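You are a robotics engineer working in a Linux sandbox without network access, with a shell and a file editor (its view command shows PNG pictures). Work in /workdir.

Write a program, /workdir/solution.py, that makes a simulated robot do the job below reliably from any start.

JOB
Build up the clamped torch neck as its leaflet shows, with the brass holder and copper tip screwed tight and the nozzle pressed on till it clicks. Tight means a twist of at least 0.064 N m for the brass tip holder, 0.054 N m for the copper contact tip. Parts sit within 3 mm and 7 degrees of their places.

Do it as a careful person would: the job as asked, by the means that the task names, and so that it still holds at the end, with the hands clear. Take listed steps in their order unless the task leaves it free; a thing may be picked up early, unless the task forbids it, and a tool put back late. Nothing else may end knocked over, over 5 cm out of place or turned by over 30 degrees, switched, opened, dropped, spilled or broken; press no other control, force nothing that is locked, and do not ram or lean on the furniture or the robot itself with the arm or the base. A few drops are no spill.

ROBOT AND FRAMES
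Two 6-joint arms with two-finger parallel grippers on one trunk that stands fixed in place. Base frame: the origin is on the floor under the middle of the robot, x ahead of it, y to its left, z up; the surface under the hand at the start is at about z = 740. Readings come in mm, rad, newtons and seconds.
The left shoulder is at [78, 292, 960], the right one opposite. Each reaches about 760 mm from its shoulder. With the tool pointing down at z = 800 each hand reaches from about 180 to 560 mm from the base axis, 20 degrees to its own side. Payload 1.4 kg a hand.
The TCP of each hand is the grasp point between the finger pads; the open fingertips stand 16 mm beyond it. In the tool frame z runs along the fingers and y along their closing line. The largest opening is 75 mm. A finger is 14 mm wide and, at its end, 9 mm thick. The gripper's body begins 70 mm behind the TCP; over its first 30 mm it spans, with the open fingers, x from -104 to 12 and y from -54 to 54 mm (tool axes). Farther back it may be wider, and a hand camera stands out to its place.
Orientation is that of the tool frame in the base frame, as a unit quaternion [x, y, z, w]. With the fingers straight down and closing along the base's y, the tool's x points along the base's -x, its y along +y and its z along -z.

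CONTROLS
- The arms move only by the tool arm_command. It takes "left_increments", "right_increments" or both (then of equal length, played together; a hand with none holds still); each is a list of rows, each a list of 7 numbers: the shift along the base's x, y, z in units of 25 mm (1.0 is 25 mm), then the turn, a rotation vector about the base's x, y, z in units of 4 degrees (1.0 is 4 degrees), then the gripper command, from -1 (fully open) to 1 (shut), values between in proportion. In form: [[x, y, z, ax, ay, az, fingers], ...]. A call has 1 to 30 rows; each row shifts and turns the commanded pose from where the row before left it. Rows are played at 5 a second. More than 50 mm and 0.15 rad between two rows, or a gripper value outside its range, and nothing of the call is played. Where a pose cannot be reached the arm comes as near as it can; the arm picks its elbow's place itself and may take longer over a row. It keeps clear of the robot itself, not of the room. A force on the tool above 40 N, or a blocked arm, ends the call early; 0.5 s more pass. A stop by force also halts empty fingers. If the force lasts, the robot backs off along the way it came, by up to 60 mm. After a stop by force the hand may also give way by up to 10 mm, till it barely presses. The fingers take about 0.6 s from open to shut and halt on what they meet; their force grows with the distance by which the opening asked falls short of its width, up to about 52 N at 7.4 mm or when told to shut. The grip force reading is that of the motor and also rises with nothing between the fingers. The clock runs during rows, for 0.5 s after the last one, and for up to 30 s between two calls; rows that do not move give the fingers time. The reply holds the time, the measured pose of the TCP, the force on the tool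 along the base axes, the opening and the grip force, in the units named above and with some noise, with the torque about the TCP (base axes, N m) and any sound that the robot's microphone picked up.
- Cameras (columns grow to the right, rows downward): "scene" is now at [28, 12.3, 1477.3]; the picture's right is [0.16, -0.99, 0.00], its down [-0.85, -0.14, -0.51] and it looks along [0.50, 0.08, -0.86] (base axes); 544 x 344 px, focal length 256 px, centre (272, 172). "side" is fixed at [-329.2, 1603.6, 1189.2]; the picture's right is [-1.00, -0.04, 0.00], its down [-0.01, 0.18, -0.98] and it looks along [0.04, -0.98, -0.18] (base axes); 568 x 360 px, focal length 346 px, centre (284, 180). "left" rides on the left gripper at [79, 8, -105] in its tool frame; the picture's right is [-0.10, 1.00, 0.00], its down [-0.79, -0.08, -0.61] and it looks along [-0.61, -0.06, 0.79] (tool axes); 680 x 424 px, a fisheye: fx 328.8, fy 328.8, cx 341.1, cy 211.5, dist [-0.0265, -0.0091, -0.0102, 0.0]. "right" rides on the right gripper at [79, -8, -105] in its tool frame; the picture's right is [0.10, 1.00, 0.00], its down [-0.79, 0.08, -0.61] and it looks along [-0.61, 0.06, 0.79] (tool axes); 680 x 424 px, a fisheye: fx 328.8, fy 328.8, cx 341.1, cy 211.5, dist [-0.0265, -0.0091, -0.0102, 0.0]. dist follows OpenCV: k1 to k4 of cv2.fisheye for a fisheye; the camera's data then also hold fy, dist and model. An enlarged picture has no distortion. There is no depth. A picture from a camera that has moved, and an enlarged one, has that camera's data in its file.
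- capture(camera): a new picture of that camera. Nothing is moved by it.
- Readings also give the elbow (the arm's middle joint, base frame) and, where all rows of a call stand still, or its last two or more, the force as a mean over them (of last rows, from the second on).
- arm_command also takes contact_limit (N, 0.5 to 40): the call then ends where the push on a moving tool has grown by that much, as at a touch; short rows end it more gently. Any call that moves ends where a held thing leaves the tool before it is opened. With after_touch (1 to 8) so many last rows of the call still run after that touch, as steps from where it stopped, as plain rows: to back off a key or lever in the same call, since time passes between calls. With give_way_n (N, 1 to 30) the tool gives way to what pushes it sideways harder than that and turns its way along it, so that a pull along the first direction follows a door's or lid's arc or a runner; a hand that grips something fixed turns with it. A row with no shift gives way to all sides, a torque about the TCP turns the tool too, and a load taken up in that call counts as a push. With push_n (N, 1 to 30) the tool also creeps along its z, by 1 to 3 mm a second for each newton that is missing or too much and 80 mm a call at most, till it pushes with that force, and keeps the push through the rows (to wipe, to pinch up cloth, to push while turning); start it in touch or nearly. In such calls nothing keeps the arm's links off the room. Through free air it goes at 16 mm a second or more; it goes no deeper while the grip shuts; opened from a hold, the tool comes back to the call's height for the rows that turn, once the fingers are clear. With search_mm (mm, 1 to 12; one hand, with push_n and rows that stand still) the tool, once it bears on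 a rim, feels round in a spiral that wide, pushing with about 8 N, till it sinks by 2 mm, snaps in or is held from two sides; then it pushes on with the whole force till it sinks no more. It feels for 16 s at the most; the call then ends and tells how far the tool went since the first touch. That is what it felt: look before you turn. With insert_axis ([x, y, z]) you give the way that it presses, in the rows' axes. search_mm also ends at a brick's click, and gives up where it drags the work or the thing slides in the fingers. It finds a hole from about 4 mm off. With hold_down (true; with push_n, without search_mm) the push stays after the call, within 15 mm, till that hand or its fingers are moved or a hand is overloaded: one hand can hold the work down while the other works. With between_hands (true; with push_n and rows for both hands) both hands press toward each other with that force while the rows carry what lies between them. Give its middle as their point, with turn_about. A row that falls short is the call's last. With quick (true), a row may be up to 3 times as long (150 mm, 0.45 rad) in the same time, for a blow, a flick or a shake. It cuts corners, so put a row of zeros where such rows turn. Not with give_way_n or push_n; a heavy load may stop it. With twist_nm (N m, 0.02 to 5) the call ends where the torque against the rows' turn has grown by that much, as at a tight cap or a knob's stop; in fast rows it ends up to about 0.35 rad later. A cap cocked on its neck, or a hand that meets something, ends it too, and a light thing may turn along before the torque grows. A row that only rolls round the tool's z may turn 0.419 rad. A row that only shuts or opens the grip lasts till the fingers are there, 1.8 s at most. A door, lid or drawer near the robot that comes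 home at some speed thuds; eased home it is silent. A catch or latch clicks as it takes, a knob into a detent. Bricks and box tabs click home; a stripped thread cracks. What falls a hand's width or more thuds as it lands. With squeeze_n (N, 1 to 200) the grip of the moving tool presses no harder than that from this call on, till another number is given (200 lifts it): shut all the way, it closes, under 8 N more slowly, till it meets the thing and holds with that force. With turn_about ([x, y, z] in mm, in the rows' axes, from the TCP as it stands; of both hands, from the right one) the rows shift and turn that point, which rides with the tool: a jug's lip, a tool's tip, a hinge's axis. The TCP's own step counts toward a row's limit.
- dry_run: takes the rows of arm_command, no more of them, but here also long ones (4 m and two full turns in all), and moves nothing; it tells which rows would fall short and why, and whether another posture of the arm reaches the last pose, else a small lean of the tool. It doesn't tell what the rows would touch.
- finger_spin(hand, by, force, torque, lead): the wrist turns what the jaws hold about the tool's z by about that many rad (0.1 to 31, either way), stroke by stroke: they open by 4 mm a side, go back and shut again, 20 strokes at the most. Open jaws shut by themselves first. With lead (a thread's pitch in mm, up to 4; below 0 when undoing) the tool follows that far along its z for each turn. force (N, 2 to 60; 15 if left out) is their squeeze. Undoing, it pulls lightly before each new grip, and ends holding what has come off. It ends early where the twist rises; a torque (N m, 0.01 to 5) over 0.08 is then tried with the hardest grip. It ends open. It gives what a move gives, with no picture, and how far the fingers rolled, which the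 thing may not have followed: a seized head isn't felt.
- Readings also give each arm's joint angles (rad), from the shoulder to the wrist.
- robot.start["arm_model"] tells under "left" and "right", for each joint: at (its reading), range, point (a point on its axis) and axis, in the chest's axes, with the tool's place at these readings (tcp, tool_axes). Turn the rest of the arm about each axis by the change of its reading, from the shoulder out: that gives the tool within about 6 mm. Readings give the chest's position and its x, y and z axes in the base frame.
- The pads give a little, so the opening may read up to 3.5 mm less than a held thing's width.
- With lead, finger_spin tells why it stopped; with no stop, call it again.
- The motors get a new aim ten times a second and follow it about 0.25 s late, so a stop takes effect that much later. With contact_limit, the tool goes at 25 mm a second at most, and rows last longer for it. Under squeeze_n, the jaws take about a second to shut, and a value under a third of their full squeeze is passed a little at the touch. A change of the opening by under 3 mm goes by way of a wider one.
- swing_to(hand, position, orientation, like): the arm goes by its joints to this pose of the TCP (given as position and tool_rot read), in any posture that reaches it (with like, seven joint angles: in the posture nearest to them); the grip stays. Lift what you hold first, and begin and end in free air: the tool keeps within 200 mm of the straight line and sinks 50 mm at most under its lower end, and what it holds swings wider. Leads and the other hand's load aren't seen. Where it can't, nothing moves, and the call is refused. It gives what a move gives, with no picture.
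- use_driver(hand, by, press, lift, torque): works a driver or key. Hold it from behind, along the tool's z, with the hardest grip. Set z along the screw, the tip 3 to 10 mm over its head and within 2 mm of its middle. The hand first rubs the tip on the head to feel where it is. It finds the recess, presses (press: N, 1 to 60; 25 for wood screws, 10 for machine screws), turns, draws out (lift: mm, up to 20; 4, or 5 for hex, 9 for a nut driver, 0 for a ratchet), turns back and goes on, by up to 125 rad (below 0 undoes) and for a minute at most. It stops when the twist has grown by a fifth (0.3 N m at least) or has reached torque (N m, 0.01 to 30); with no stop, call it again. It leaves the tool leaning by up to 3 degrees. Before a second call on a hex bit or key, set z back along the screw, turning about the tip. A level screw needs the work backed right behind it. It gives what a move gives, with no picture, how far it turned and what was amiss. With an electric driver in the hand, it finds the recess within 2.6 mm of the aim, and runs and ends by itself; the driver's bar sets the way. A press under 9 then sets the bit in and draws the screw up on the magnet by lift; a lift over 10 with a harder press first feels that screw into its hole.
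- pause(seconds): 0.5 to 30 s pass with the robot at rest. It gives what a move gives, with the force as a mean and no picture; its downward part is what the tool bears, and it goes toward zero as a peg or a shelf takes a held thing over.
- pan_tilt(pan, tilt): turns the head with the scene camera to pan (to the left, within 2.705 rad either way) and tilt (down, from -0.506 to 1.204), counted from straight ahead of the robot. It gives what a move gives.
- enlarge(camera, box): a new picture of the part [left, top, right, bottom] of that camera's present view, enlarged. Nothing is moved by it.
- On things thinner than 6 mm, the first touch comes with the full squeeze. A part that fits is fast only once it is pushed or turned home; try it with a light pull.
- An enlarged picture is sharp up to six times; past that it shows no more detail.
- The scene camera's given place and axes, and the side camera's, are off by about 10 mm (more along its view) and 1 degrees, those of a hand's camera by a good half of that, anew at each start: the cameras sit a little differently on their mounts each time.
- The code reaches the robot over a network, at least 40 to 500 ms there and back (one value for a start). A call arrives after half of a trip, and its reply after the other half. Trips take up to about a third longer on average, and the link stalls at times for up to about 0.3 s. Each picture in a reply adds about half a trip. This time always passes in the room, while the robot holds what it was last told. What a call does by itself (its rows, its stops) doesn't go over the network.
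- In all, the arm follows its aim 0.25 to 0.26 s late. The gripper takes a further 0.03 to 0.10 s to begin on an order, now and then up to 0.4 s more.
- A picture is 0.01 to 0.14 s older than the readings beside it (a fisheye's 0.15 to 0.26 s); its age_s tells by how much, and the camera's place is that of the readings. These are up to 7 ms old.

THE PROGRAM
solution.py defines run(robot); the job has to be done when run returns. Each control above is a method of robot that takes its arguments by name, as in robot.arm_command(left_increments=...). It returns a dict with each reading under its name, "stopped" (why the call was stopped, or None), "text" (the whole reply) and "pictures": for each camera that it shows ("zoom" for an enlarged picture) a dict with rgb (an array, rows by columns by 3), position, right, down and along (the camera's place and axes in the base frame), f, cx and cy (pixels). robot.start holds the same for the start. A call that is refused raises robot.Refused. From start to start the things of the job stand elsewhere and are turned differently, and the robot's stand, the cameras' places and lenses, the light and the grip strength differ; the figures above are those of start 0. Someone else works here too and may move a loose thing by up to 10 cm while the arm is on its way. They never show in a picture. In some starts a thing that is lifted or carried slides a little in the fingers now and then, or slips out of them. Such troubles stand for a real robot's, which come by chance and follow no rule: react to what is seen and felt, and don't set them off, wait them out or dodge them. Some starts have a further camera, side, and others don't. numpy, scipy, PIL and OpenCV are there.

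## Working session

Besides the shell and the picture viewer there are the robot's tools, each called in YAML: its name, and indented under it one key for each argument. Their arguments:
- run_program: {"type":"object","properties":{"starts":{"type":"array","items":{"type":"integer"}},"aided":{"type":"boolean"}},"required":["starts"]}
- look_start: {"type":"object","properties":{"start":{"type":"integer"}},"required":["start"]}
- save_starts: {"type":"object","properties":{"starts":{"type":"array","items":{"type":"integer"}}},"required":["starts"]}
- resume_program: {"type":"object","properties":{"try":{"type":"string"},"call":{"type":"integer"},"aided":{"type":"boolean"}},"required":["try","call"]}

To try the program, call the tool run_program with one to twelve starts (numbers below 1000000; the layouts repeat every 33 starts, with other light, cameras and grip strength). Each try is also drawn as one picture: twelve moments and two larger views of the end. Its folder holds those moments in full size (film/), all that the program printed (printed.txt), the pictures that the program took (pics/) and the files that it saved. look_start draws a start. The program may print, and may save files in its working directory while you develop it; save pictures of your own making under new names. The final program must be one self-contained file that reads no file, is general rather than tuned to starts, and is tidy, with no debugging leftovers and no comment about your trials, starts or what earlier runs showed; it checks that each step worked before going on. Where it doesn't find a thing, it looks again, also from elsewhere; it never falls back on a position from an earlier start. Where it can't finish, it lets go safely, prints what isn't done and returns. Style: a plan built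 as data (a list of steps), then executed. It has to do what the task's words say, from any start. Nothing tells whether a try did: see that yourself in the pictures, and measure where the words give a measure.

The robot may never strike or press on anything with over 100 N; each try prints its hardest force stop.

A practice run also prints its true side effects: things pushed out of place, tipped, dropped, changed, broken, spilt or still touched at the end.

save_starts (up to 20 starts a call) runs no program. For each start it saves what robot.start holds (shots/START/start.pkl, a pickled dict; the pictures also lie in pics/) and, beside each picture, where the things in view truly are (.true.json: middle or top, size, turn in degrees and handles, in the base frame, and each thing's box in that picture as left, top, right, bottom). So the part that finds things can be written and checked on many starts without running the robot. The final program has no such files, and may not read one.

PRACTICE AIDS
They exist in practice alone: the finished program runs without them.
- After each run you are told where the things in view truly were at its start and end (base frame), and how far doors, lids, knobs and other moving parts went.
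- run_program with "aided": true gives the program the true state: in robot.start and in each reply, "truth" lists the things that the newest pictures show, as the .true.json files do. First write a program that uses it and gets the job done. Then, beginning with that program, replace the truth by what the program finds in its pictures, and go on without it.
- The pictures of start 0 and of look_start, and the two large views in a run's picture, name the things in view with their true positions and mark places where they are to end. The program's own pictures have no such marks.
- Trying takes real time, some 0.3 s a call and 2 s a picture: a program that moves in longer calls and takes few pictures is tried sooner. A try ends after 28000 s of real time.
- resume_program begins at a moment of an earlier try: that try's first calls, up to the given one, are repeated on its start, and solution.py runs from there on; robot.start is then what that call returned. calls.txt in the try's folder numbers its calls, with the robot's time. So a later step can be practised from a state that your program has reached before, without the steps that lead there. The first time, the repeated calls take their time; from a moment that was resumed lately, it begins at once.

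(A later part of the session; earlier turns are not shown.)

```bash
cd /workdir; cat src/f_arm.py src/g_calibrate.py
```

```text
# ---------------------------------------------------------------- one arm with its hand and camera

RAISED = np.array([0.0, 0.0, 0.9, 1.5, 1.57, 0.0])
WIDE_OPEN, FULL_SQUEEZE = 75.0, 60.0
CROWDED = 12.0      # how much of its margins an arm may use up


def quaternion_matrix(quaternion):
    x, y, z, w = unit(quaternion)
    cross = np.array([[0, -z, y], [z, 0, -x], [-y, x, 0]])
    return np.eye(3) + 2 * w * cross + 2 * cross @ cross


class Link:
    """The robot's controls, keeping the newest readings and the sounds heard."""

    def __init__(self, robot):
        self.robot, self.readings, self.heard = robot, dict(robot.start), ""

    def call(self, control, **arguments):
        try:
            reply = getattr(self.robot, control)(**arguments)
        except self.robot.Refused as refusal:
            raise Trouble(f"{control} was refused: {refusal}") from None
        self.readings.update(reply)
        self.heard += "".join(line for line in reply["text"].splitlines() if line.startswith("heard"))
        return reply


class Arm:
    """Moves the point between the fingers to true poses, and takes pictures whose true poses are known."""

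    def __init__(self, link, side, bench):
        self.link, self.side, self.bench, self.chain = link, side, bench, Chain(side)
        self.lens = link.readings["pictures"][side]
        self.mount = inverse(self.motor_pose) @ camera_pose(self.lens)
        self.fingers = frame()          # the fingers' true frame in the tool frame, as the camera sees them
        self.slack = 0.0                # which side of its play the shoulder is on, -1 to 1
        self.shift = np.zeros(3)        # what the last look added to the learnt link errors
        self.asked = self.motor_pose    # where the motors come to rest under the last command, if nothing hinders them
        self.opening = WIDE_OPEN        # the opening asked for
        self.sightings, self.uncertainty, self.calibrated = [], None, False
        self.load, self.hold = None, None   # the part in the hand and its pose in the fingers' frame
        self.steady, self.random = False, np.random.default_rng(0)

    def read(self, name):
        return np.array(self.link.readings[f"{self.side}_{name}"], float)

    @property
    def q(self):
        return np.delete(self.read("joint angles"), 2)

    @property
    def gap(self):
        return float(self.read("finger_gap"))

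    @property
    def motor_pose(self):
        return frame(self.read("position"), quaternion_matrix(self.read("tool_rot")))

    @property
    def correction(self):
        return frame(self.shift) @ self.chain.correction(self.q, self.slack)

    @property
    def pose(self):
        return self.correction @ self.motor_pose @ self.fingers

    @property
    def camera(self):
        return self.correction @ self.motor_pose @ self.mount

    @property
    def aim(self):
        """The true pose that the hand is meant to have."""
        return self.correction @ self.asked @ self.fingers

    def solve(self, pose, slack=0.0, rounds=4):
        return self.chain.solve(frame(-self.shift) @ pose @ inverse(self.fingers), slack, rounds)

    def reach(self, *poses):
        return min(headroom(self.solve(pose, rounds=1)[0]) for pose in poses)

    def outward(self, point):
        return heading(point - self.chain.shoulder)

    def spheres(self, q, carried):
        """Spheres that fill the forearm at these joint angles, and where those that ride on the hand are then."""
        frames = self.chain.frames(q, self.chain.errors)
        return (np.c_[np.linspace(frames[2][:3, 3], frames[3][:3, 3], 5), np.full(5, 50)],
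                placed(carried, frame(self.shift) @ frames[6] @ self.fingers))

    def crowding(self, pose):
        """By how much the arm, with its hand at a pose, is too near the back row or its forearm too near anything."""
        forearm, hand = self.spheres(self.solve(pose, rounds=1)[0], hand_spheres(30, self.chain.sign))
        return max(self.bench.intrusion(np.vstack([forearm, hand])), 20 - self.bench.clearance(forearm))

    # -- moving

    def rows(self, aims):
        steps = [difference(b, a) for a, b in zip([self.asked] + aims, aims)]
        grip = float(np.clip(1 - 2 * self.opening / WIDE_OPEN, -1, 1))
        return [[*map(float, step[:3] / 25), *map(float, step[3:] / (4 * DEG)), grip] for step in steps]

    def play(self, aims, trim=0.0, **options):
        """Sends the motors through these poses, a row each; trim is how much of the final miss to make up for."""
        rows, shoulder = self.rows(aims), [self.q[0]] + [self.chain.joints(aim)[0] for aim in aims[:-1]]
        self.steady = False
        for first in range(0, len(rows), 30):
            reply = self.link.call("arm_command", **{f"{self.side}_increments": rows[first:first + 30]}, **options)
            if reply["stopped"] or "out of reach" in reply["text"]:
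                self.asked = self.motor_pose
                raise Trouble(f"the {self.side} arm stopped short: {reply['stopped'] or 'out of reach'}")
        for turn in np.diff(shoulder + [self.q[0]]):
            self.slack = float(np.clip(self.slack + turn / SHOULDER_PLAY, -1, 1))
        self.asked = nudged(aims[-1], trim * difference(self.motor_pose, aims[-1]))

    def rehearse(self, aims):
        """What the robot says to these motor poses, without moving."""
        rows = self.rows(aims[::-1][::-(-len(aims) // 30)][::-1])
        return self.link.call("dry_run", **{f"{self.side}_increments": rows})["text"]

    def aims(self, poses):
        """The motor poses that take the hand through these true poses."""
        aims, slack, shoulder = [], self.slack, self.q[0]
        for pose in poses:
            turn = self.solve(pose, slack)[0][0] - shoulder
            slack, shoulder = float(np.clip(slack + turn / SHOULDER_PLAY, -1, 1)), shoulder + turn
            aims.append(self.solve(pose, slack)[1])
        return aims

    def straight(self, goal, step):
        start = self.aim
        way = difference(goal, start)
        count = int(max(np.linalg.norm(way[:3]) / step, np.linalg.norm(way[3:]) / 0.1)) + 1
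        return [nudged(start, way * k / count) for k in range(1, count + 1)]

    def follow(self, poses, trim=0.0):
        self.play(self.aims(poses), trim)

    def line(self, goal, step=12.0, trim=0.0):
        self.follow(self.straight(goal, step), trim)

    def settle(self, goal, step, tolerance=0.9):
        """Goes to a pose and nudges the hand till the readings put it there, or till it bears on something."""
        free, before = self.read("force")[2], np.inf
        for _ in range(4):
            self.line(goal, step, trim=0.5)
            miss = difference(self.pose, goal)[:3]
            if miss[2] > max(0.5, 0.75 * before) and self.read("force")[2] > free + 5:
                return self.line(raised(goal, miss[2]), step)
            if np.linalg.norm(miss) < tolerance:
                return
            before = miss[2]

    def touch_down(self, pose, depth, press):
        """Lowers the hand, to at most depth below a pose, till something bears it, and stays press mm below there."""
        for height in np.arange(self.aim[2, 3] - pose[2, 3] - 1.5, -depth, -1.5):
            self.line(raised(pose, height), 1.5)
            if self.pose[2, 3] - self.aim[2, 3] > 3:
                break
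        self.line(raised(pose, self.pose[2, 3] - pose[2, 3] - press), 1.5)

    def withdraw(self, goal):
        """Backs away to a pose; if the arm cannot get there, it lifts the hand in any way that it can."""
        ways = [self.aims(self.straight(pose, 6)) for pose in (goal, raised(self.aim, 40)) if self.reach(pose) > 0]
        ways += [[self.chain.frames(self.q - lift * np.eye(6)[joint])[6] for lift in np.linspace(0.01, 0.1, 9)]
                 for joint in (1, 2)]
        for aims in ways:
            if "fall short" not in self.rehearse(aims):
                return self.play(aims, trim=0.5)

    def push(self, pose, force):
        """Aims the soft joints past a pose by just so much that the hand, held there, pushes with this force."""
        q = self.solve(pose)[0]
        self.play([self.chain.frames(q + self.chain.give(q, force))[6]] * 2)

    def open(self, opening):
        self.opening, self.load = min(opening, WIDE_OPEN), None
        self.play([self.asked] * 2)

    def shut(self, squeeze):
        self.opening = 0.0
        self.play([self.asked] * 3, squeeze_n=squeeze)

    def holds(self, part):
        least, most = part.span(self.hold if self.load is part else frame())
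        return least - 4.5 < self.gap < most + 1.5

    def joint_path(self, corners):
        path = []
        for a, b in zip([self.q] + corners, corners):
            way = b - a
            turn = abs(way[[0, 4, 5]]).sum() + abs(way[1:4].sum())
            count = int(max(abs(way).max() / 0.09, abs(way[:3]).sum() / 0.065, turn / 0.135)) + 1
            path += [a + way * k / count for k in range(1, count + 1)]
        return path

    def risk(self, path, margin):
        """How much closer than its ends allow, or than the margin, a path brings forearm, hand and load to things."""
        carried = hand_spheres(max(self.gap, self.opening), self.chain.sign)
        if self.load is not None:
            carried = np.vstack([carried, placed(self.load.spheres(), self.hold)])
        room, depth = [], []
        for q in [self.q] + path:
            body = np.vstack(self.spheres(q, carried))
            room.append(self.bench.clearance(body))
            depth.append(self.bench.intrusion(body))
        rank = np.arange(len(room))
        wanted = np.minimum(margin, np.minimum(room[0] + 2 * rank, room[-1] + 2 * rank[::-1]))
        return max((wanted - room).max(), max(depth) - max(depth[0], depth[-1]))

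    def ways(self, end):
        """Ways to six joint angles, as lists of corners, the plainest first."""
        ends, ways = (self.q, end), [[end]]
        detours = [[q - lift * np.array([0, 1, 0, -0.6, 0, 0]) for q in ends] for lift in (0.12, 0.25, 0.45)]
        detours += [[self.chain.joints(raised(backed(self.chain.frames(q)[6], back), up)) for q in ends]
                    for back, up in ((0, 50), (50, 0), (0, 110), (50, 80), (0, 180))]
        for first, last in detours:
            ways += [[first, end], [last, end], [first, last, end]]
        scatter = [0, -0.2, 0, 0, 0, 0], [0, 0.2, 0.2, 0.25, 0.15, 0.2]
        ways += [[q + self.random.normal(*scatter) for q in ends] + [end] for _ in range(30)]
        furthest_back = min(-0.35, self.q[1], end[1])
        return [way for way in ways if all(headroom(q) >= 0 and q[1] >= furthest_back for q in way)]

    def travel(self, goal, margin=24.0):
        """Goes to a pose, or to six joint angles, by a way that is clear of everything known and of the robot."""
        end = self.solve(goal)[0] if np.ndim(goal) == 2 else goal
        for share in (1.0, 0.55):
            for path in map(self.joint_path, self.ways(end)):
                if self.risk(path, margin * share) < 1.0:
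                    aims = [self.chain.frames(q)[6] for q in path]
                    verdict = self.rehearse(aims)
                    if "fall short" not in verdict:
                        self.play(aims, trim=0.5)
                        return
                    if "no clear posture" in verdict:
                        raise NoWay(f"the {self.side} arm would meet the robot's body")
        raise NoWay(f"there is no clear way for the {self.side} arm")

    def rise(self):
        """From where it starts, lifts the arm out of the head's view; it never swings outwards past straight ahead."""
        q = self.q
        corners = [np.r_[q[0], min(q[1], 0.1), 1.55, RAISED[3:5], q[5]], np.r_[q[0], RAISED[1:5], q[5]],
                   np.r_[min(q[0], 0), RAISED[1:]]]
        self.play([self.chain.frames(q)[6] for q in self.joint_path(corners)])

    def rest(self):
        if abs(self.q - RAISED)[1:].max() > 0.1:
            self.travel(RAISED)

    # -- looking

    def look(self, points, margin, neck=True):
        """An enlarged picture round these points, with the fingers and the known things as blockers."""
        if not self.steady:
            self.link.call("pause", seconds=0.5)
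        self.steady, camera = True, self.camera
        local = carry(inverse(camera), points)
        aside = np.linalg.norm(local[:, :2], axis=1, keepdims=True)
        angle = np.minimum(np.arctan2(aside, local[:, 2:]), 1.3)
        bent = angle * (1 + sum(k * angle ** (2 * n + 2) for n, k in enumerate(self.lens["dist"])))
        pixels = [self.lens["cx"], self.lens["cy"]] + self.lens["f"] * bent * local[:, :2] / aside
        size = np.array(self.lens["rgb"].shape[1::-1])
        pad = margin * self.lens["f"] / np.linalg.norm(local.mean(0))
        side = np.minimum(np.maximum(np.ptp(pixels, axis=0) + 2 * pad, size / 6), size)
        corner = np.clip((pixels.min(0) + pixels.max(0) - side) / 2, 0, size - side)
        box = [int(n) for n in (*corner, *(corner + side))]
        picture = self.link.call("enlarge", camera=self.side, box=box)["pictures"]["zoom"]
        held = [] if self.load is None else [(self.load.shape, self.pose @ self.hold)]
        return View(picture, camera, self.bench.scenery(neck) + [(Fingers(self.gap), self.pose)] + held)

    def find_fingers(self):
        """Measures where the fingertips are from the camera; gives whether they were seen."""
        view = self.look(carry(self.pose, [[0, s * (self.gap / 2 + 8), z] for s in (1, -1) for z in (16, -25)]), 14)
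        view.blockers = []
        fit = locate(view, Fingers(self.gap), self.pose, spread(6, 0.3), 14)
        if fit.score > 0.6:
            self.fingers = self.fingers @ inverse(self.pose) @ fit.pose
        return fit.score > 0.6

    def learn(self, view, fit):
        """Takes in a sighting of the neck and solves for the link errors anew."""
        noise = np.linalg.inv(fit.information + np.linalg.inv(spread(50, 30))) + spread(0.45, 0.18)
        on_tool = self.mount @ inverse(view.pose) @ fit.pose
        self.sightings.append((self.q - [SHOULDER_PLAY * self.slack, 0, 0, 0, 0, 0], on_tool, np.linalg.inv(noise)))
        chain, stiffness = self.chain, np.diag(self.chain.doubt.ravel() ** -2.0)
        for attempt in range(4):
            normal, pull = stiffness.copy(), -stiffness @ chain.errors.ravel()
            for q, seen_on_tool, weight in self.sightings:
                seen = chain.frames(q, chain.errors)[6] @ seen_on_tool
                miss, slopes = difference(self.bench.neck, seen), chain.slopes(q, seen[:3, 3])
                weight = weight / (1 + (miss @ weight @ miss / 15 if attempt > 1 else 0))
                normal, pull = normal + slopes.T @ weight @ slopes, pull + slopes.T @ weight @ miss
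            chain.errors = chain.errors + np.linalg.solve(normal, pull).reshape(7, 6)
        self.uncertainty = np.linalg.inv(normal)
        self.shift = self.shift + self.bench.top - (self.correction @ self.motor_pose @ on_tool)[:3, 3]


# ---------------------------------------------------------------- what a hand's camera measures

SEEN = 0.58     # the share of a shape's edges that must show


def facing(point, yaw, lean, back):
    """A hand pose whose camera sees the point between the fingertips, this far beyond them."""
    R = leaning(yaw, lean)
    return frame(point - back * R @ unit([-79, 0, 105]), R)


def sight_neck(arm, with_plate=False):
    """Looks at the neck and learns from it; gives whether it was seen."""
    bench, doubt = arm.bench, spread(30, 4)
    if arm.sightings:
        slopes = arm.chain.slopes(arm.q, bench.top)
        doubt = 4 * slopes @ arm.uncertainty @ slopes.T + spread(1.2, 0.4)
    radius, arm.shift = min(60.0, 3 + 1.5 * np.sqrt(np.diag(doubt)[:3].max())), np.zeros(3)
    close, bare = arm.look(carry(bench.neck, [[0, 0, 8], [0, 0, -38]]), radius + 14, neck=False), bench.stack(shown=1)
    fit = locate(close, bench.stack() if radius > 10 else bare, bench.neck, doubt, radius)
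    if radius > 10:
        fit = Fit([(close, bare)], bench.neck, doubt, fit.pose)
    if fit.score < SEEN:
        return False
    if with_plate:
        wide = arm.look(carry(fit.pose, Plate.CENTRE + [[0, 95, 0], [0, -95, 0]]), 50, neck=False)
        top = fit.pose[:3, 3]
        turns = [turned(fit.pose, angle * DEG, top) for angle in range(-8, 9, 2)]
        starts = [frame(top, swing(moved[:3, :3] @ Plate.CENTRE, carry(moved, Plate.CENTRE) - top) @ moved[:3, :3])
                  for _, moved in candidates(wide, PLATE, turns, 14)[:3]]
        both = [Fit([(close, bare), (wide, PLATE)], bench.neck, doubt, start) for start in starts]
        fit = max([fit] + both, key=lambda found: (found is not fit and found.score > 0.7) + found.score)
    arm.learn(close, fit)
    return True


def face(arm, point, turn, lean, back, margin=24.0):
    """Brings the hand to where its camera sees a point, or further back if need be; gives whether it could."""
    spheres = hand_spheres(arm.opening, arm.chain.sign)
    for more in (0, 25, 50, 90, 140, 200):
        pose = facing(point, arm.outward(point) + turn * DEG, lean * DEG, back + more)
        if arm.reach(pose) > 0.08 and arm.bench.clearance(placed(spheres, pose)) > 25 and arm.crowding(pose) < CROWDED:
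            with suppress(NoWay):
                arm.travel(pose, margin)
                return True
    return False


def calibrate(arm):
    """Learns an arm's errors from looks at the neck, first from afar and then from the postures of the work."""
    top, fingers_seen, arm.opening = arm.bench.top, False, 40.0
    for look in ((0, 15, 130), (35, 10, 110), (-35, 10, 110), (0, 30, 80), (20, 25, 170), (-20, 25, 170)):
        if len(arm.sightings) < 4 and face(arm, top, *look, 24 if arm.sightings else 60):
            sight_neck(arm, with_plate=True)
    if len(arm.sightings) < 2:
        raise Trouble(f"the {arm.side} hand's camera does not find the neck")
    for look in ((30, 40, 30), (-30, 40, 30), (-55, 55, 30), (0, 50, 30), (55, 55, 30)):
        if face(arm, top + 45 * UP, *look):
            sight_neck(arm)
            fingers_seen = fingers_seen or arm.find_fingers()
    if not fingers_seen:
        raise Trouble(f"the {arm.side} hand's camera does not find its own fingers")
    arm.calibrated = True


def see_part(arm, part, pose, radius, tilt=1.2):
    """Fits a part that is within radius of a pose; if it looks odd, it may also be well tilted from there."""
    view = arm.look(part.ends(pose), radius + part.radius + 3)
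    yaw = tilt if abs(pose[2, 2]) > 0.97 and part.shape is not HOLDER else 10
    fit = locate(view, part.shape, pose, spread(0.5 * radius, [tilt, tilt, yaw]), radius, part.spins())
    if fit.score < 0.75:
        tilts = [rotation(10 * DEG * axis) @ R for axis in circle(1, 0, 1)[2][::4] for R in part.spins()]
        other = locate(view, part.shape, pose, spread(radius, 10), radius + 4, tilts + part.spins())
        fit = other if other.score > fit.score + 0.1 else fit
    return fit


def see_tumbled(arm, part, radius):
    """Fits a part that may rest in any attitude."""
    middle, reach = part.middle(part.pose), radius + part.length / 2
    view = arm.look(middle[None], reach + part.radius + 3)
    fits = [locate(view, part.shape, frame(middle), spread(radius, doubt), reach, part.attitudes(tilt))
            for tilt, doubt in ((0, [1.2, 1.2, 10]), (90, [3, 3, 10]), (40, 12))]
    return max(fits, key=lambda found: found.score)


def see_hold(arm):
    """Measures how the held part lies between the fingers; gives whether it was seen."""
    fit = see_part(arm, arm.load, arm.pose @ arm.hold, 3, 2.5)
    for slid in np.arange(0, arm.load.length / 2 + 5, 20):
        if fit.score < 0.7:
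            other = see_part(arm, arm.load, raised(arm.pose @ arm.hold, -slid), 12, 8)
            fit = other if other.score > fit.score + 0.1 or fit.score < SEEN else fit
    if fit.score >= SEEN:
        arm.hold = inverse(arm.pose) @ fit.pose
    return fit.score >= SEEN


def measure_hold(arm):
    if not arm.holds(arm.load):
        raise Trouble(f"the {arm.load.name} is not between the fingers")
    if not see_hold(arm):
        raise Trouble(f"the {arm.load.name} cannot be made out between the fingers")


def sight_loose(arm, part, radius):
    """Looks at a loose part and lines the hand's frame up with it."""
    leaning_over = 0.1 < abs(part.pose[2, 2]) < 0.97
    fit = see_part(arm, part, part.pose, radius, 5 if leaning_over else 1.2)
    if fit.score < 0.7 and not part.end_known:
        fit = max(fit, see_tumbled(arm, part, radius), key=lambda found: found.score - 0.12 * (found is not fit))
    if fit.score < SEEN + 0.1 * (abs(fit.pose[:3, 2] @ part.pose[:3, 2]) < 0.85):
        part.lose()
        raise Trouble(f"the {part.name} is not where it was")
    middle, R = part.middle(part.pose), part.level(fit.pose[:3, :3])
    if middle[2] < TABLE + 70:
        middle[2] = arm.bench.floor(middle, R) + part.depth(R)
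    arm.shift = arm.shift + middle - part.middle(fit.pose)
    part.pose = part.about(middle, R)


def seek_on_neck(arm, part):
    """Looks whether a lost part has stayed on the neck, in its place or caught on top."""
    for turn in (0, 35):
        if face(arm, arm.bench.top + (part.mouth + 5) * UP, turn, 40, 90):
            sight_neck(arm)
            fits = [see_part(arm, part, frame(arm.bench.top + height * UP), 9) for height in (part.loose, part.mouth)]
            fit = max(fits, key=lambda found: found.score)
            if fit.score > 0.7:
                part.pose, part.mounted = fit.pose, in_place(part, fit.pose, arm.bench.top)
                return True
    return False


def in_place(part, pose, top):
    offset = pose[:3, 3] - top
    return np.hypot(*offset[:2]) < 3 and offset[2] < part.loose + 4 and tilt_of(pose) < 10 * DEG


def centred(part, pose, eye, top):
    """The pose upright on the neck's axis that lies on the same line of sight."""
    sight = part.middle(pose) - eye
    height = eye[2] + sight[2] * ((top - eye)[:2] @ sight[:2]) / (sight[:2] @ sight[:2])
    return spun(heading(pose[:3, 0]), [*top[:2], height - part.length / 2])


def sight_mounted(arm, part):
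    """Looks at a part on the neck, from other sides too if need be; gives the height of its foot over the neck."""
    for turn in (None, 0, 35, -35):
        if turn is not None:
            arm.withdraw(backed(arm.aim, 25))
            face(arm, part.middle(part.pose), turn, 40, 70)
        if sight_neck(arm):
            fit = see_part(arm, part, part.pose, 4)
            if fit.score > SEEN and in_place(part, fit.pose, arm.bench.top):
                part.pose = centred(part, fit.pose, arm.camera[:3, 3], arm.bench.top)
                return part.pose[2, 3] - arm.bench.top[2]
    part.pose, part.mounted = None, False
    raise Trouble(f"the {part.name} is not on the neck")
```

```bash
cd /workdir; cat src/h_survey.py src/i_finder.py src/j_grasp.py
```

```text
# ---------------------------------------------------------------- the head camera

class Head:
    """Takes sharp pictures of the bench, pieced together from enlargements."""
    TILE = np.array([91, 57])

    def __init__(self, link):
        self.link, self.error = link, frame()

    def glance(self, point=None):
        """A wide picture, after turning to the point if one is given."""
        if point is not None:
            sight = point - self.link.readings["chest position"] - 515 * UP
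            self.link.call("pan_tilt", pan=float(heading(sight)),
                           tilt=float(min(np.arctan2(-sight[2], np.hypot(*sight[:2])), 1.2)))
        picture = self.link.call("capture", camera="scene")["pictures"]["scene"]
        self.wide = View(picture, self.error @ camera_pose(picture))
        return self.wide

    def study(self, points):
        """A sharp picture that covers the space between these points."""
        size = np.array(self.wide.rgb.shape[1::-1])
        hull = cv2.convexHull(np.clip(self.wide.project(points), 0, size - 1).astype(np.float32))
        low, extent = hull.min((0, 1)), np.ptp(hull, axis=(0, 1))
        counts = np.ceil(extent / (self.TILE - 1)).astype(int)
        low = np.clip(low + (extent - counts * (self.TILE - 1)) / 2, 0, size - self.TILE).astype(int)
        zoom = size[0] / self.TILE[0]
        centre = (self.wide.centre + 0.5 - low) * zoom
        rgb = np.zeros((*(counts * (self.TILE - 1) * zoom).astype(int)[::-1], 3), np.uint8)
        for cell in np.ndindex(*counts):
            corner = np.minimum(low + cell * (self.TILE - 1), size - self.TILE)
            square = (corner + self.TILE * [[0, 0], [1, 0], [1, 1], [0, 1]]).astype(np.float32)
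            if cv2.intersectConvexConvex(hull, square)[0] > 0:
                tile = self.link.call("enlarge", camera="scene",
                                      box=[int(n) for n in (*corner, *(corner + self.TILE))])["pictures"]["zoom"]
                scale = self.wide.f * zoom / tile["f"]
                shift = centre - 0.5 - scale * (np.array([tile["cx"], tile["cy"]]) - 0.5)
                cv2.warpAffine(np.asarray(tile["rgb"]), np.c_[scale * np.eye(2), shift], rgb.shape[1::-1], rgb,
                               cv2.INTER_CUBIC, cv2.BORDER_TRANSPARENT)
        return View({"rgb": rgb, "f": self.wide.f * zoom, "cx": centre[0], "cy": centre[1]}, self.wide.pose, shrink=2)


def top_view(view, place, half, step):
    """The picture laid flat on the x-y plane of a frame, and the point that each of its cells shows."""
    x, y = np.meshgrid(*(np.arange(-size, size + 1, step) for size in half), indexing="ij")
    points = carry(place, np.dstack([x, y, 0 * x]))
    ahead = (points - view.eye) @ view.pose[:3, 2] > 100
    pixels = np.where(ahead[..., None], view.project(points), -9).astype(np.float32)
    blur = max(0.3, 0.4 * step * view.f / np.linalg.norm(place[:3, 3] - view.eye))
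    flat = cv2.remap(cv2.GaussianBlur(view.rgb, (0, 0), blur), pixels, None, cv2.INTER_LINEAR)
    return flat.astype(np.float32), points


def best_slabs(level, points, half, step, yaws, count):
    """Where a rectangle is higher in a top view's level than all that lies round it; the best places first."""
    reach = int((max(half) + 25) * 1.1 / step)
    cells = np.dstack(np.meshgrid(*[np.arange(-reach, reach + 1) * step] * 2, indexing="ij"))
    level = cv2.copyMakeBorder(level, *[reach] * 4, cv2.BORDER_REPLICATE)
    matches = []
    for yaw in yaws:
        beyond = abs(cells @ rotation(yaw * UP)[:2, :2]) - half
        near, inside = (beyond.max(-1) > 4) & (beyond.max(-1) < 25), beyond.max(-1) < 0
        ends = near & (beyond[..., np.argmin(half)] < 0)
        means = [cv2.matchTemplate(level, (area / area.sum()).astype(np.float32), cv2.TM_CCORR)
                 for area in (inside, near & ~ends, ends)]
        matches.append(means[0] - 0.6 * means[1] - 0.4 * means[2])
    matches, found = np.array(matches), []
    for _ in range(count):
        turn, row, column = np.unravel_index(matches.argmax(), matches.shape)
        found.append((points[row, column], yaws[turn]))
        matches[:, np.linalg.norm(points - points[row, column], axis=-1) < 60] = -np.inf
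    return found


def clamp_guesses(view):
    """Poses that the neck may have, from dark slabs on a light ground in a wide picture."""
    flat, points = top_view(view, frame([500, 0, TABLE + 5]), (400, 800), 5)
    level = flat.mean(-1)
    darkness = -np.minimum(level / np.percentile(level, 80), 1.0)
    slabs = best_slabs(darkness, points, Plate.HALF, 5, np.arange(-90, 91, 7.5) * DEG, 4)
    return [frame(point, rotation(yaw * UP)) @ frame(-Plate.CENTRE - 5 * UP) for point, yaw in slabs]


def fit_clamp(view, guess):
    """Fits the clamp's foot and the neck together."""
    foot = carry(guess, Plate.CENTRE)
    turns = [turned(guess, angle * DEG, foot) for angle in range(-12, 13, 2)]
    doubt = spread(25, [1.5, 1.5, 3])
    start = Fit([(view, PLATE)], candidates(view, PLATE, turns, 30)[0][1], doubt).pose
    top = locate(view, NECK, start, spread(8, 1.5), 9).pose
    start = frame(top[:3, 3], swing(carry(start, Plate.CENTRE) - start[:3, 3], carry(start, Plate.CENTRE) - top[:3, 3])
                  @ start[:3, :3])
    return Fit([(view, PLATE), (view, NECK)], frame(start[:3, 3], rotation(heading(start[:3, 0]) * UP)), doubt, start)


def levelling(view, neck):
    """What corrects a camera's pose so that the neck, as it sees it, stands upright on the table."""
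    R = swing(neck[:3, 2], UP)
    error = frame(view.eye - R @ view.eye, R)
    return raised(error, TABLE + NECK_HEIGHT - (error @ neck)[2, 3])


def find_board(view, neck):
    """The pose of the blue peg board, with x towards the end of the thin peg; None if it does not show."""
    flat, points = top_view(view, neck @ frame([-140, -30, BOARD.length - NECK_HEIGHT]), (180, 300), 3)
    blue = np.clip(3 * np.log((flat[..., 2] + 10) / (flat[..., 0] + 10)) - 0.6, 0, 1)
    (point, yaw), = best_slabs(blue, points, (28, 160), 3, np.arange(-45, 46, 2.5) * DEG, 1)
    guess = frame(point - BOARD.length * UP, rotation((yaw - np.pi / 2) * UP) @ neck[:3, :3])
    doubt = spread([5, 5, 0.2], [0.1, 0.1, 2])
    fit = Fit([(view, BOARD)], guess, doubt, candidates(view, BOARD, [guess], 8)[0][1])
    if fit.score < 0.55:
        return None
    hole, peg = (top_view(view, fit.pose @ frame([x, 0, BOARD.length]), (2, 2), 1)[0].mean() for x in (-60, 60))
    return fit.pose if hole < peg else turned(fit.pose, np.pi, fit.pose[:3, 3])


# ---------------------------------------------------------------- finding loose parts in a picture

def distinct(poses, count):
    """The first few poses that differ from one another."""
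    kept, alike = [], np.repeat([1.5, 4 * DEG], 3)
    for pose in poses:
        if len(kept) < count and all((abs(difference(pose, other)) > alike).any() for other in kept):
            kept.append(pose)
    return kept


class Finder:
    """Searches one picture for parts that rest on the bench."""

    def __init__(self, view, bench, cell, height_doubt):
        self.view, self.bench, self.cell, self.height_doubt = view, bench, cell, height_doubt
        colour = np.log(view.small + 4)
        tints = colour[..., :2] - colour[..., 1:]
        plain = (np.linalg.norm(tints, axis=-1) < 0.25) & (view.small.mean(-1) > np.percentile(view.small, 80) * 0.6)
        self.tints = tints - (np.median(tints[plain], 0) if plain.any() else 0)
        self.brightness = view.small.max(-1) / np.percentile(view.small, 80)
        self.field, self.alike = view.field, None
        self.fingers = [thing for thing in view.blockers if isinstance(thing[0], Fingers)]

    def likeness(self, points):
        """How well the colour at each point is that of the part sought, 0 to 1."""
        cells = ((self.view.project(points)[None] + 0.5) / self.view.shrink - 0.5).astype(np.float32)
        return cv2.remap(self.alike, cells, None, cv2.INTER_LINEAR)[0]

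    def resting(self, part, pose):
        """The pose on the same line of sight at which the part touches what is under it."""
        eye, R = self.view.eye, pose[:3, :3]
        sight = part.middle(pose) - eye
        for floor in (TABLE + BOARD.length, TABLE + Plate.THICK, TABLE):
            middle = eye + sight * (floor + part.depth(R) - eye[2]) / sight[2]
            if self.bench.floor(middle, R) == floor:
                break
        return part.about(middle, R)

    def odds(self, part, pose):
        """Less than 1 in the back row, inside other things, and where the part could not be had before."""
        spheres = placed(part.spheres(), pose)
        doubts = min(2, self.bench.intrusion(spheres) // 20)
        doubts += 2 * (self.bench.distances(spheres[:, :3], [part.shape]).min() < -3)
        doubts += sum(np.linalg.norm(part.middle(pose) - place) < 12 for place in part.letdowns) / 2
        return 0.75 ** doubts

    def merit(self, part, fit):
        whole = len(self.view.outline(part.shape, fit.pose, whole=True, hidden=True)[0])
        colour = np.percentile(self.likeness(carry(fit.pose, part.skin(1.2))), 60)
        return fit.score * min(1.0, 1.6 * fit.count / whole) * min(1.0, 1.5 * colour) * self.odds(part, fit.pose)

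    def attend(self, part):
        """Keeps only those edges in the picture's edge field that lie by the part's colour and on no known thing."""
        off = 0 * self.tints if part.tint is None else (self.tints - part.tint) / (0.14 + 0.3 * np.abs(part.tint))
        darkest = 0.35 if part.tint is None or max(part.tint) < 0.2 else 0.1
        lit = np.clip(6 * (self.brightness - darkest), 0, 1)
        self.alike = (lit * np.exp(-(off ** 2).sum(-1) / 2)).astype(np.float32)
        self.view.field = self.field * np.minimum(1, 1.5 * cv2.dilate(self.alike, np.ones((7, 7))))[..., None]
        self.view.blockers = self.bench.scenery() + self.fingers
        outlines = [carry(other.pose, np.vstack([other.skin(), other.skin(3) * [1, 1, 0] + other.length * UP]))
                    for other in self.bench.parts if other is not part and other.pose is not None]
        outlines += [carry(self.bench.neck, np.vstack([circle(r, 0, 5)[0] + end for end in (a, b)]))
                     for a, b, r in Plate.WITH_NECK]
        for points in outlines:
            cells = (self.view.project(points) / self.view.shrink).astype(np.int32)
            cv2.fillConvexPoly(self.view.field, cv2.convexHull(cells), (0, 0))

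    def find(self, part, places):
        """The best (merit, pose) of the part within half a cell of any of these places."""
        self.attend(part)
        steps = np.arange(-0.7, 0.71, 0.04) * self.cell
        cell = np.array([[x, y, 12] for x in steps for y in steps])
        places = [place for place in places if self.view.shows(self.view.project(place), -20)
                  and np.sort(self.likeness(place + cell))[-2] > 0.5]
        best = 0.0, None
        for tilts, doubt, weight in (((0,), spread([3, 3, self.height_doubt], [1, 1, 15]), 1.0),
                                     ((90,), spread([4, 4, self.height_doubt], [1.5, 1.5, 10]), 0.97),
                                     ((25, 45, 68), spread([4, 4, self.height_doubt + 2], 12), 0.83)):
            if best[0] > 0.85 * weight:
                break
            guesses = []
            for place in places:
                poses = [part.about(place + part.depth(R) * UP, R) for tilt in tilts for R in part.attitudes(tilt)]
                guesses += candidates(self.view, part.shape, poses, 0.75 * self.cell)[:3]
            guesses = [(match * (0.2 + self.likeness(carry(pose, part.skin(1.2))).mean()), self.resting(part, pose))
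                       for match, pose in guesses]
            guesses.sort(key=lambda guess: -guess[0] * self.odds(part, guess[1]))
            for rank, pose in enumerate(distinct([pose for _, pose in guesses], 14)):
                if rank < 6 or best[0] < 0.7 * weight:
                    fit = Fit([(self.view, part.shape)], pose, doubt, rounds=((5, 20), (3, 10), (2.5, 1)))
                    best = max(best, (weight * self.merit(part, fit), fit.pose), key=lambda found: found[0])
        return best


# ---------------------------------------------------------------- choosing how to grip and where to set down

FINGERTIP = np.array([[7, 0, 16], [-5, 0, 16]])
SPARE_REACH = 0.06
CLOSE_LOOK = 14.0   # how far short of its grip the hand takes a last look
PUSHING_GAP = 2.0
WORKING_LEANS = (45, 38, 30, 20, 52, 60, 68, 76)
BITES = (12, 8, 5.5, 4.2)
OTHER_LEANS = (10, 0, -15, -30, -45, -60, 90, 105, 120, 135)


@dataclass
class Grasp:
    """A hand's pose on a part that rests on the bench."""
    cost: float
    foot: np.ndarray
    hand: np.ndarray
    hover: np.ndarray
    opening: float


def grip(spin, lean, low, bite=12.0):
    """The fingers in a part's frame: low is their tips' height over its foot, bite their reach past its axis."""
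    R = leaning(0, lean)
    tips = FINGERTIP @ R.T
    return spun(spin) @ frame([bite - tips[:, 0].max(), 0, low - tips[:, 2].min()], R)


def within_pads(x, z):
    """How far a point of the tool frame is inside the pads' outline."""
    return np.min([7 - x, 16 - z, 0.7 * (21 + x - z), z + 12], 0)


def purchase(part, hand):
    """How many mm of a part's length lie well between the pads."""
    x, _, z = carry(inverse(hand), np.arange(*part.band)[:, None] * UP).T
    return np.clip(within_pads(x, z) / 2.5, 0, 1).sum()


def poised(hold, foot):
    """The hand pose that has its part's foot in this frame, the fingers leaning towards the frame's x."""
    hand = inverse(hold)
    return foot @ spun(np.pi / 2 - heading(hand[:3, 1])) @ hand


def stance(arm, part, hold):
    """The reach that an arm has to spare in putting a held part on, and the best frame for it on the neck's top."""
    bench, body, found = arm.bench, hand_spheres(30, arm.chain.sign)[FINGER_SPHERES:], []
    steepest = rotation([0, -max(key[2] for key in part.way) * DEG, 0])
    feet = [frame((bench.summit + 20) * UP), frame(part.mouth * UP, steepest), frame(part.loose * UP)]
    for turn in (0, 15, -15, 30, -30, 45, -45):
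        base = spun(arm.outward(bench.top) + turn * DEG, bench.top)
        hands = [poised(hold, base @ foot) for foot in feet]
        room = min(bench.clearance(placed(body, hand)) for hand in hands)
        found.append((min(arm.reach(*hands), 0.25, (room - 6) / 50) - abs(turn) / 1500, base))
    return max(found, key=lambda item: item[0])


def over_table(hand, spheres=hand_spheres(10, 0)):
    """Whether a hand points downwards and is wholly above the table."""
    return hand[2, 2] < -0.2 and (spheres[:, :3] @ hand[2, :3] - spheres[:, 3]).min() + hand[2, 3] > TABLE


def weigh(arm, part, foot, hand, cost=0.0, graze=0.0):
    """The grasp with this hand pose on a resting part; None if the hand cannot see it, come in or lift it."""
    def room(gap, poses, ignore=()):
        spheres = hand_spheres(gap, arm.chain.sign)
        spheres[:, 3] += 0.05 * np.maximum(np.hypot(spheres[:, 0], spheres[:, 2] - 14) - 5, 0)
        return arm.bench.clearance(np.vstack([placed(spheres, pose) for pose in poses]), ignore) + graze

    if not over_table(hand) or arm.reach(hand) < SPARE_REACH:
        return None
    least, most = part.span(inverse(hand) @ foot)
    if room(least, [raised(hand, lift) for lift in (0, 15, 35)], [part.shape]) < 0:
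        return None
    hover = backed(hand, 30)
    while to_cylinder(carry(inverse(foot) @ hover, FINGERTIP), part.radius, 0, part.length).min() < 16:
        hover = backed(hover, 6)
    reach, found = arm.reach(hand, hover, raised(hand, 35)), []
    for opening in most + np.array([14, 10, 7]):
        spare = room(opening, [raised(hand, 4), backed(hand, 10), backed(hand, 20), hover])
        if reach > SPARE_REACH and min(spare, room(opening, [hand])) >= 0:
            found.append(Grasp(cost + 20 * max(0, 0.3 - reach) + 3 * max(0, 4 - spare), foot, hand, hover, opening))
    if not found:
        return None
    grasp = min(found, key=lambda grasp: grasp.cost)
    hidden = max(arm.bench.hidden(part, foot, (pose @ arm.mount)[:3, 3]) for pose in (hover, backed(hand, CLOSE_LOOK)))
    crowding = max(arm.crowding(pose) for pose in (hand, hover, raised(hand, 35)))
    grasp.cost += 10 * hidden + crowding / 3
    return grasp if hidden < 0.6 and crowding < CROWDED else None


def side_grips(part, leans, bites=BITES, step=15):
    """Hand poses in a part's frame that span its width, with their costs; each lean is given with its own cost."""
    grips = []
    for lean, higher, bite in product(leans, (0, 1.2, 3, 7, 14, 28), bites):
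        hand = grip(0, lean * DEG, part.low + higher, bite)
        length = purchase(part, hand)
        cost = leans[lean] + higher / 3 + (12 - bite) / 4 + max(0, 8 - length)
        for spin in np.arange(0, 360, step) * DEG if length > 3 else ():
            off_flats = abs(wrapped(spin - 30 * DEG, 60 * DEG)) * (part.shape is HOLDER)
            grips.append((cost + 5 * off_flats, spun(spin) @ hand))
    return grips


def end_grips(part):
    """Hand poses in a part's frame that span its length, with their costs."""
    grips = []
    for x, z in product(np.arange(-8, 8, 1.8), (8, 11, 13.2, 14.6, 16, 17.5)):
        if within_pads(x, z) > max(-2, 4.5 - part.radius) and part.length < WIDE_OPEN - 14:
            for spin, way in product(range(0, 360, 15), (1, -1)):
                R = rotation(spin * DEG * UP) @ rotation([way * np.pi / 2, 0, 0])
                grips.append((6 - within_pads(x, z), frame(part.length / 2 * UP - R @ [x, 0, z], R)))
    return grips


def spare_grips(part):
    """Sets of grips that serve to take a part elsewhere, the firmest first, and how far they may graze things."""
    leans = WORKING_LEANS + OTHER_LEANS
    yield [side_grips(part, {lean: 0}, bites) for lean in leans for bites in (BITES, BITES[-1:])], 0
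    yield [end_grips(part)], 0
    for bite, graze in ((4.2, 0), (3, 0), (3, 1.5), (2, 2.5)):
        yield [side_grips(part, {lean: 0}, [bite], 5) for lean in leans], graze


def best_grasp(arm, part, pose, grips, near=None, either_end=True, graze=0.0):
    """The cheapest grasp with any of these grips; the hand should be turned like near."""
    feet, options, best = [pose] + (part.reversible and either_end) * [part.end_for_end(pose)], [], None
    for (cost, hand), foot in product(grips, feet):
        hand = foot @ hand
        if over_table(hand):
            cost += 0 if near is None else 4 * angle_between(hand, near)
            cost += sum(5 * np.exp(-(angle_between(hand, other) / 0.4) ** 2) for other in part.tried)
            options.append((cost, pose if part.end_known else foot, hand))
    for cost, foot, hand in sorted(options, key=lambda option: option[0]):
        if best is not None and cost >= best.cost:
            break
        grasp = weigh(arm, part, foot, hand, cost, graze)
        if grasp is not None and (best is None or grasp.cost < best.cost):
            best = grasp
    return best


def working_leans(arm, part):
    """The leans of a grip with which an arm can put a part on the neck, and their costs."""
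    spare = {lean: stance(arm, part, inverse(grip(0, lean * DEG, part.low)))[0] for lean in WORKING_LEANS}
    return {lean: abs(lean - 45) / 5 + 30 * max(0, 0.2 - reach) for lean, reach in spare.items() if reach > SPARE_REACH}


def free_spots(bench, part):
    """Open places on the table, well apart from one another; the roomiest first."""
    spots = bench.spots(range(-220, -55, 10), range(-230, 190, 10))
    room = bench.distances(spots + 10 * UP, [part.shape])
    merit, found = np.minimum(room, 45) - 0.02 * np.linalg.norm(spots - bench.top, axis=1), []
    for k in np.argsort(-merit):
        if room[k] > part.radius + 18 and all(np.linalg.norm(spots[k] - spot) > 60 for spot in found):
            found.append(spots[k])
    return found


def resting_place(arm, part, hold, good=lambda foot: True):
    """The grasp with which a held part can be left at a good place on the table; standing, if that can be done."""
    def roomy(grasp):
        spheres = placed(hand_spheres(grasp.opening, arm.chain.sign), grasp.hand)
        return (arm.bench.distances(spheres[:, :3], [part.shape]) - spheres[:, 3]).min() > 9

    spots = free_spots(arm.bench, part)
    attitudes = [np.eye(3)] + [lying(angle * DEG) for angle in range(0, 360, 45)] + part.reversible * [FINGERS_DOWN]
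    for R, spot in product(attitudes, spots):
        foot = part.about(spot + part.depth(R) * UP, R)
        if arm.bench.clearance(placed(part.spheres(), raised(foot, 8)), [part.shape]) > 6:
            feet = [foot @ spun(spin * DEG) for spin in range(0, 360, 15)]
            found = [grasp for turn in feet if (grasp := weigh(arm, part, turn, turn @ inverse(hold))) and roomy(grasp)]
            if found and good(foot):
                return min(found, key=lambda grasp: grasp.cost)
    return None


def plan_fetch(arms, part, choice, near=None):
    """Which arm of a choice takes a part, with which grasp, and where it changes its grip if it has to; or None."""
    working = {arm: side_grips(part, working_leans(arm, part)) for arm in arms}

    def direct(arm, pose, near=None):
        return best_grasp(arm, part, pose, working[arm], near, either_end=not part.end_known)

    def cost(option):
        arm, grasp = option
        return grasp.cost + 5 * (not arm.calibrated) + 2 * arms.index(arm)

    options = [(arm, grasp) for arm in choice if (grasp := direct(arm, part.pose, near))]
    if options:
        return *min(options, key=cost), None
    for sets, graze in spare_grips(part):
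        options = [(arm, grasp) for arm, grips in product(choice, sets)
                   if (grasp := best_grasp(arm, part, part.pose, grips, near, graze=graze))]
        for arm, grasp in sorted(options, key=cost):
            place = resting_place(arm, part, inverse(grasp.hand) @ grasp.foot,
                                  lambda foot: any(direct(other, foot) for other in arms))
            if place is not None:
                return arm, grasp, place
    return None


def free_ways(bench, part):
    """Level shifts that take a resting part past everything to where it has more room, the best first."""
    body, found = placed(part.spheres(), part.pose), []

    def room(shift):
        return (bench.distances(body[:, :3] + shift, [part.shape]) - body[:, 3]).min()

    for way, length in product(circle(1, 0, 0.25)[2], (30, 60, 90)):
        if min(room(way * step) for step in range(5, length + 1, 5)) > min(room(0), 0) - 1:
            rolling = np.linalg.norm(np.cross(way, part.pose[:3, 2])) * (abs(part.pose[2, 2]) < 0.1)
            depth = carry(inverse(bench.neck), part.middle(part.pose) + way * length)[0]
            found.append((min(room(way * length), 15) - length / 15 - 6 * rolling - max(depth, -100) / 5, way * length))
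    return [shift for _, shift in sorted(found, key=lambda item: -item[0])]


def can_push(arm, part, start, shift):
    """Whether the shut fingers can see a part, come in to a pose beside it and move on by a shift."""
    bench, spheres = arm.bench, hand_spheres(PUSHING_GAP, arm.chain.sign)
    coming = [backed(start, back) for back in (0, 12, 24, 36)]
    pushing = [frame(shift * share) @ start for share in np.linspace(0.2, 1, 5)]
    return (all(bench.clearance(placed(spheres, pose)) > 0.5 for pose in coming)
            and all(bench.clearance(placed(spheres, pose), [part.shape]) > 0.5 for pose in pushing)
            and arm.reach(*coming, *pushing) > SPARE_REACH and max(map(arm.crowding, coming + pushing)) < CROWDED
            and bench.hidden(part, part.pose, (coming[-1] @ arm.mount)[:3, 3]) < 0.6)


def plan_push(arms, part):
    """For a part that cannot be gripped: an arm, where its shut fingers start, and the shift that pushes it clear."""
    middle, R, hands = part.middle(part.pose), part.pose[:3, :3], []
    for arm, lean, turn, roll in product(arms, (45, 35, 55, 15), (0, 25, -25, 50, -50), (0, 45, -45, 90, -90)):
        attitude = leaning(arm.outward(middle) + turn * DEG, lean * DEG) @ rotation(roll * DEG * UP)
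        hands.append((arm, frame(-min(FINGERTIP @ attitude.T, key=lambda tip: tip[2]), attitude)))
    for shift in free_ways(arms[0].bench, part):
        behind = middle - unit(shift) * (part.depth(swing(shift, UP) @ R) + 9) + (4 - part.depth(R)) * UP
        for arm, hand in hands:
            if can_push(arm, part, frame(behind) @ hand, shift):
                return arm, frame(behind) @ hand, shift
    part.lose()
    raise Trouble(f"the {part.name} can be neither gripped nor pushed clear")
```

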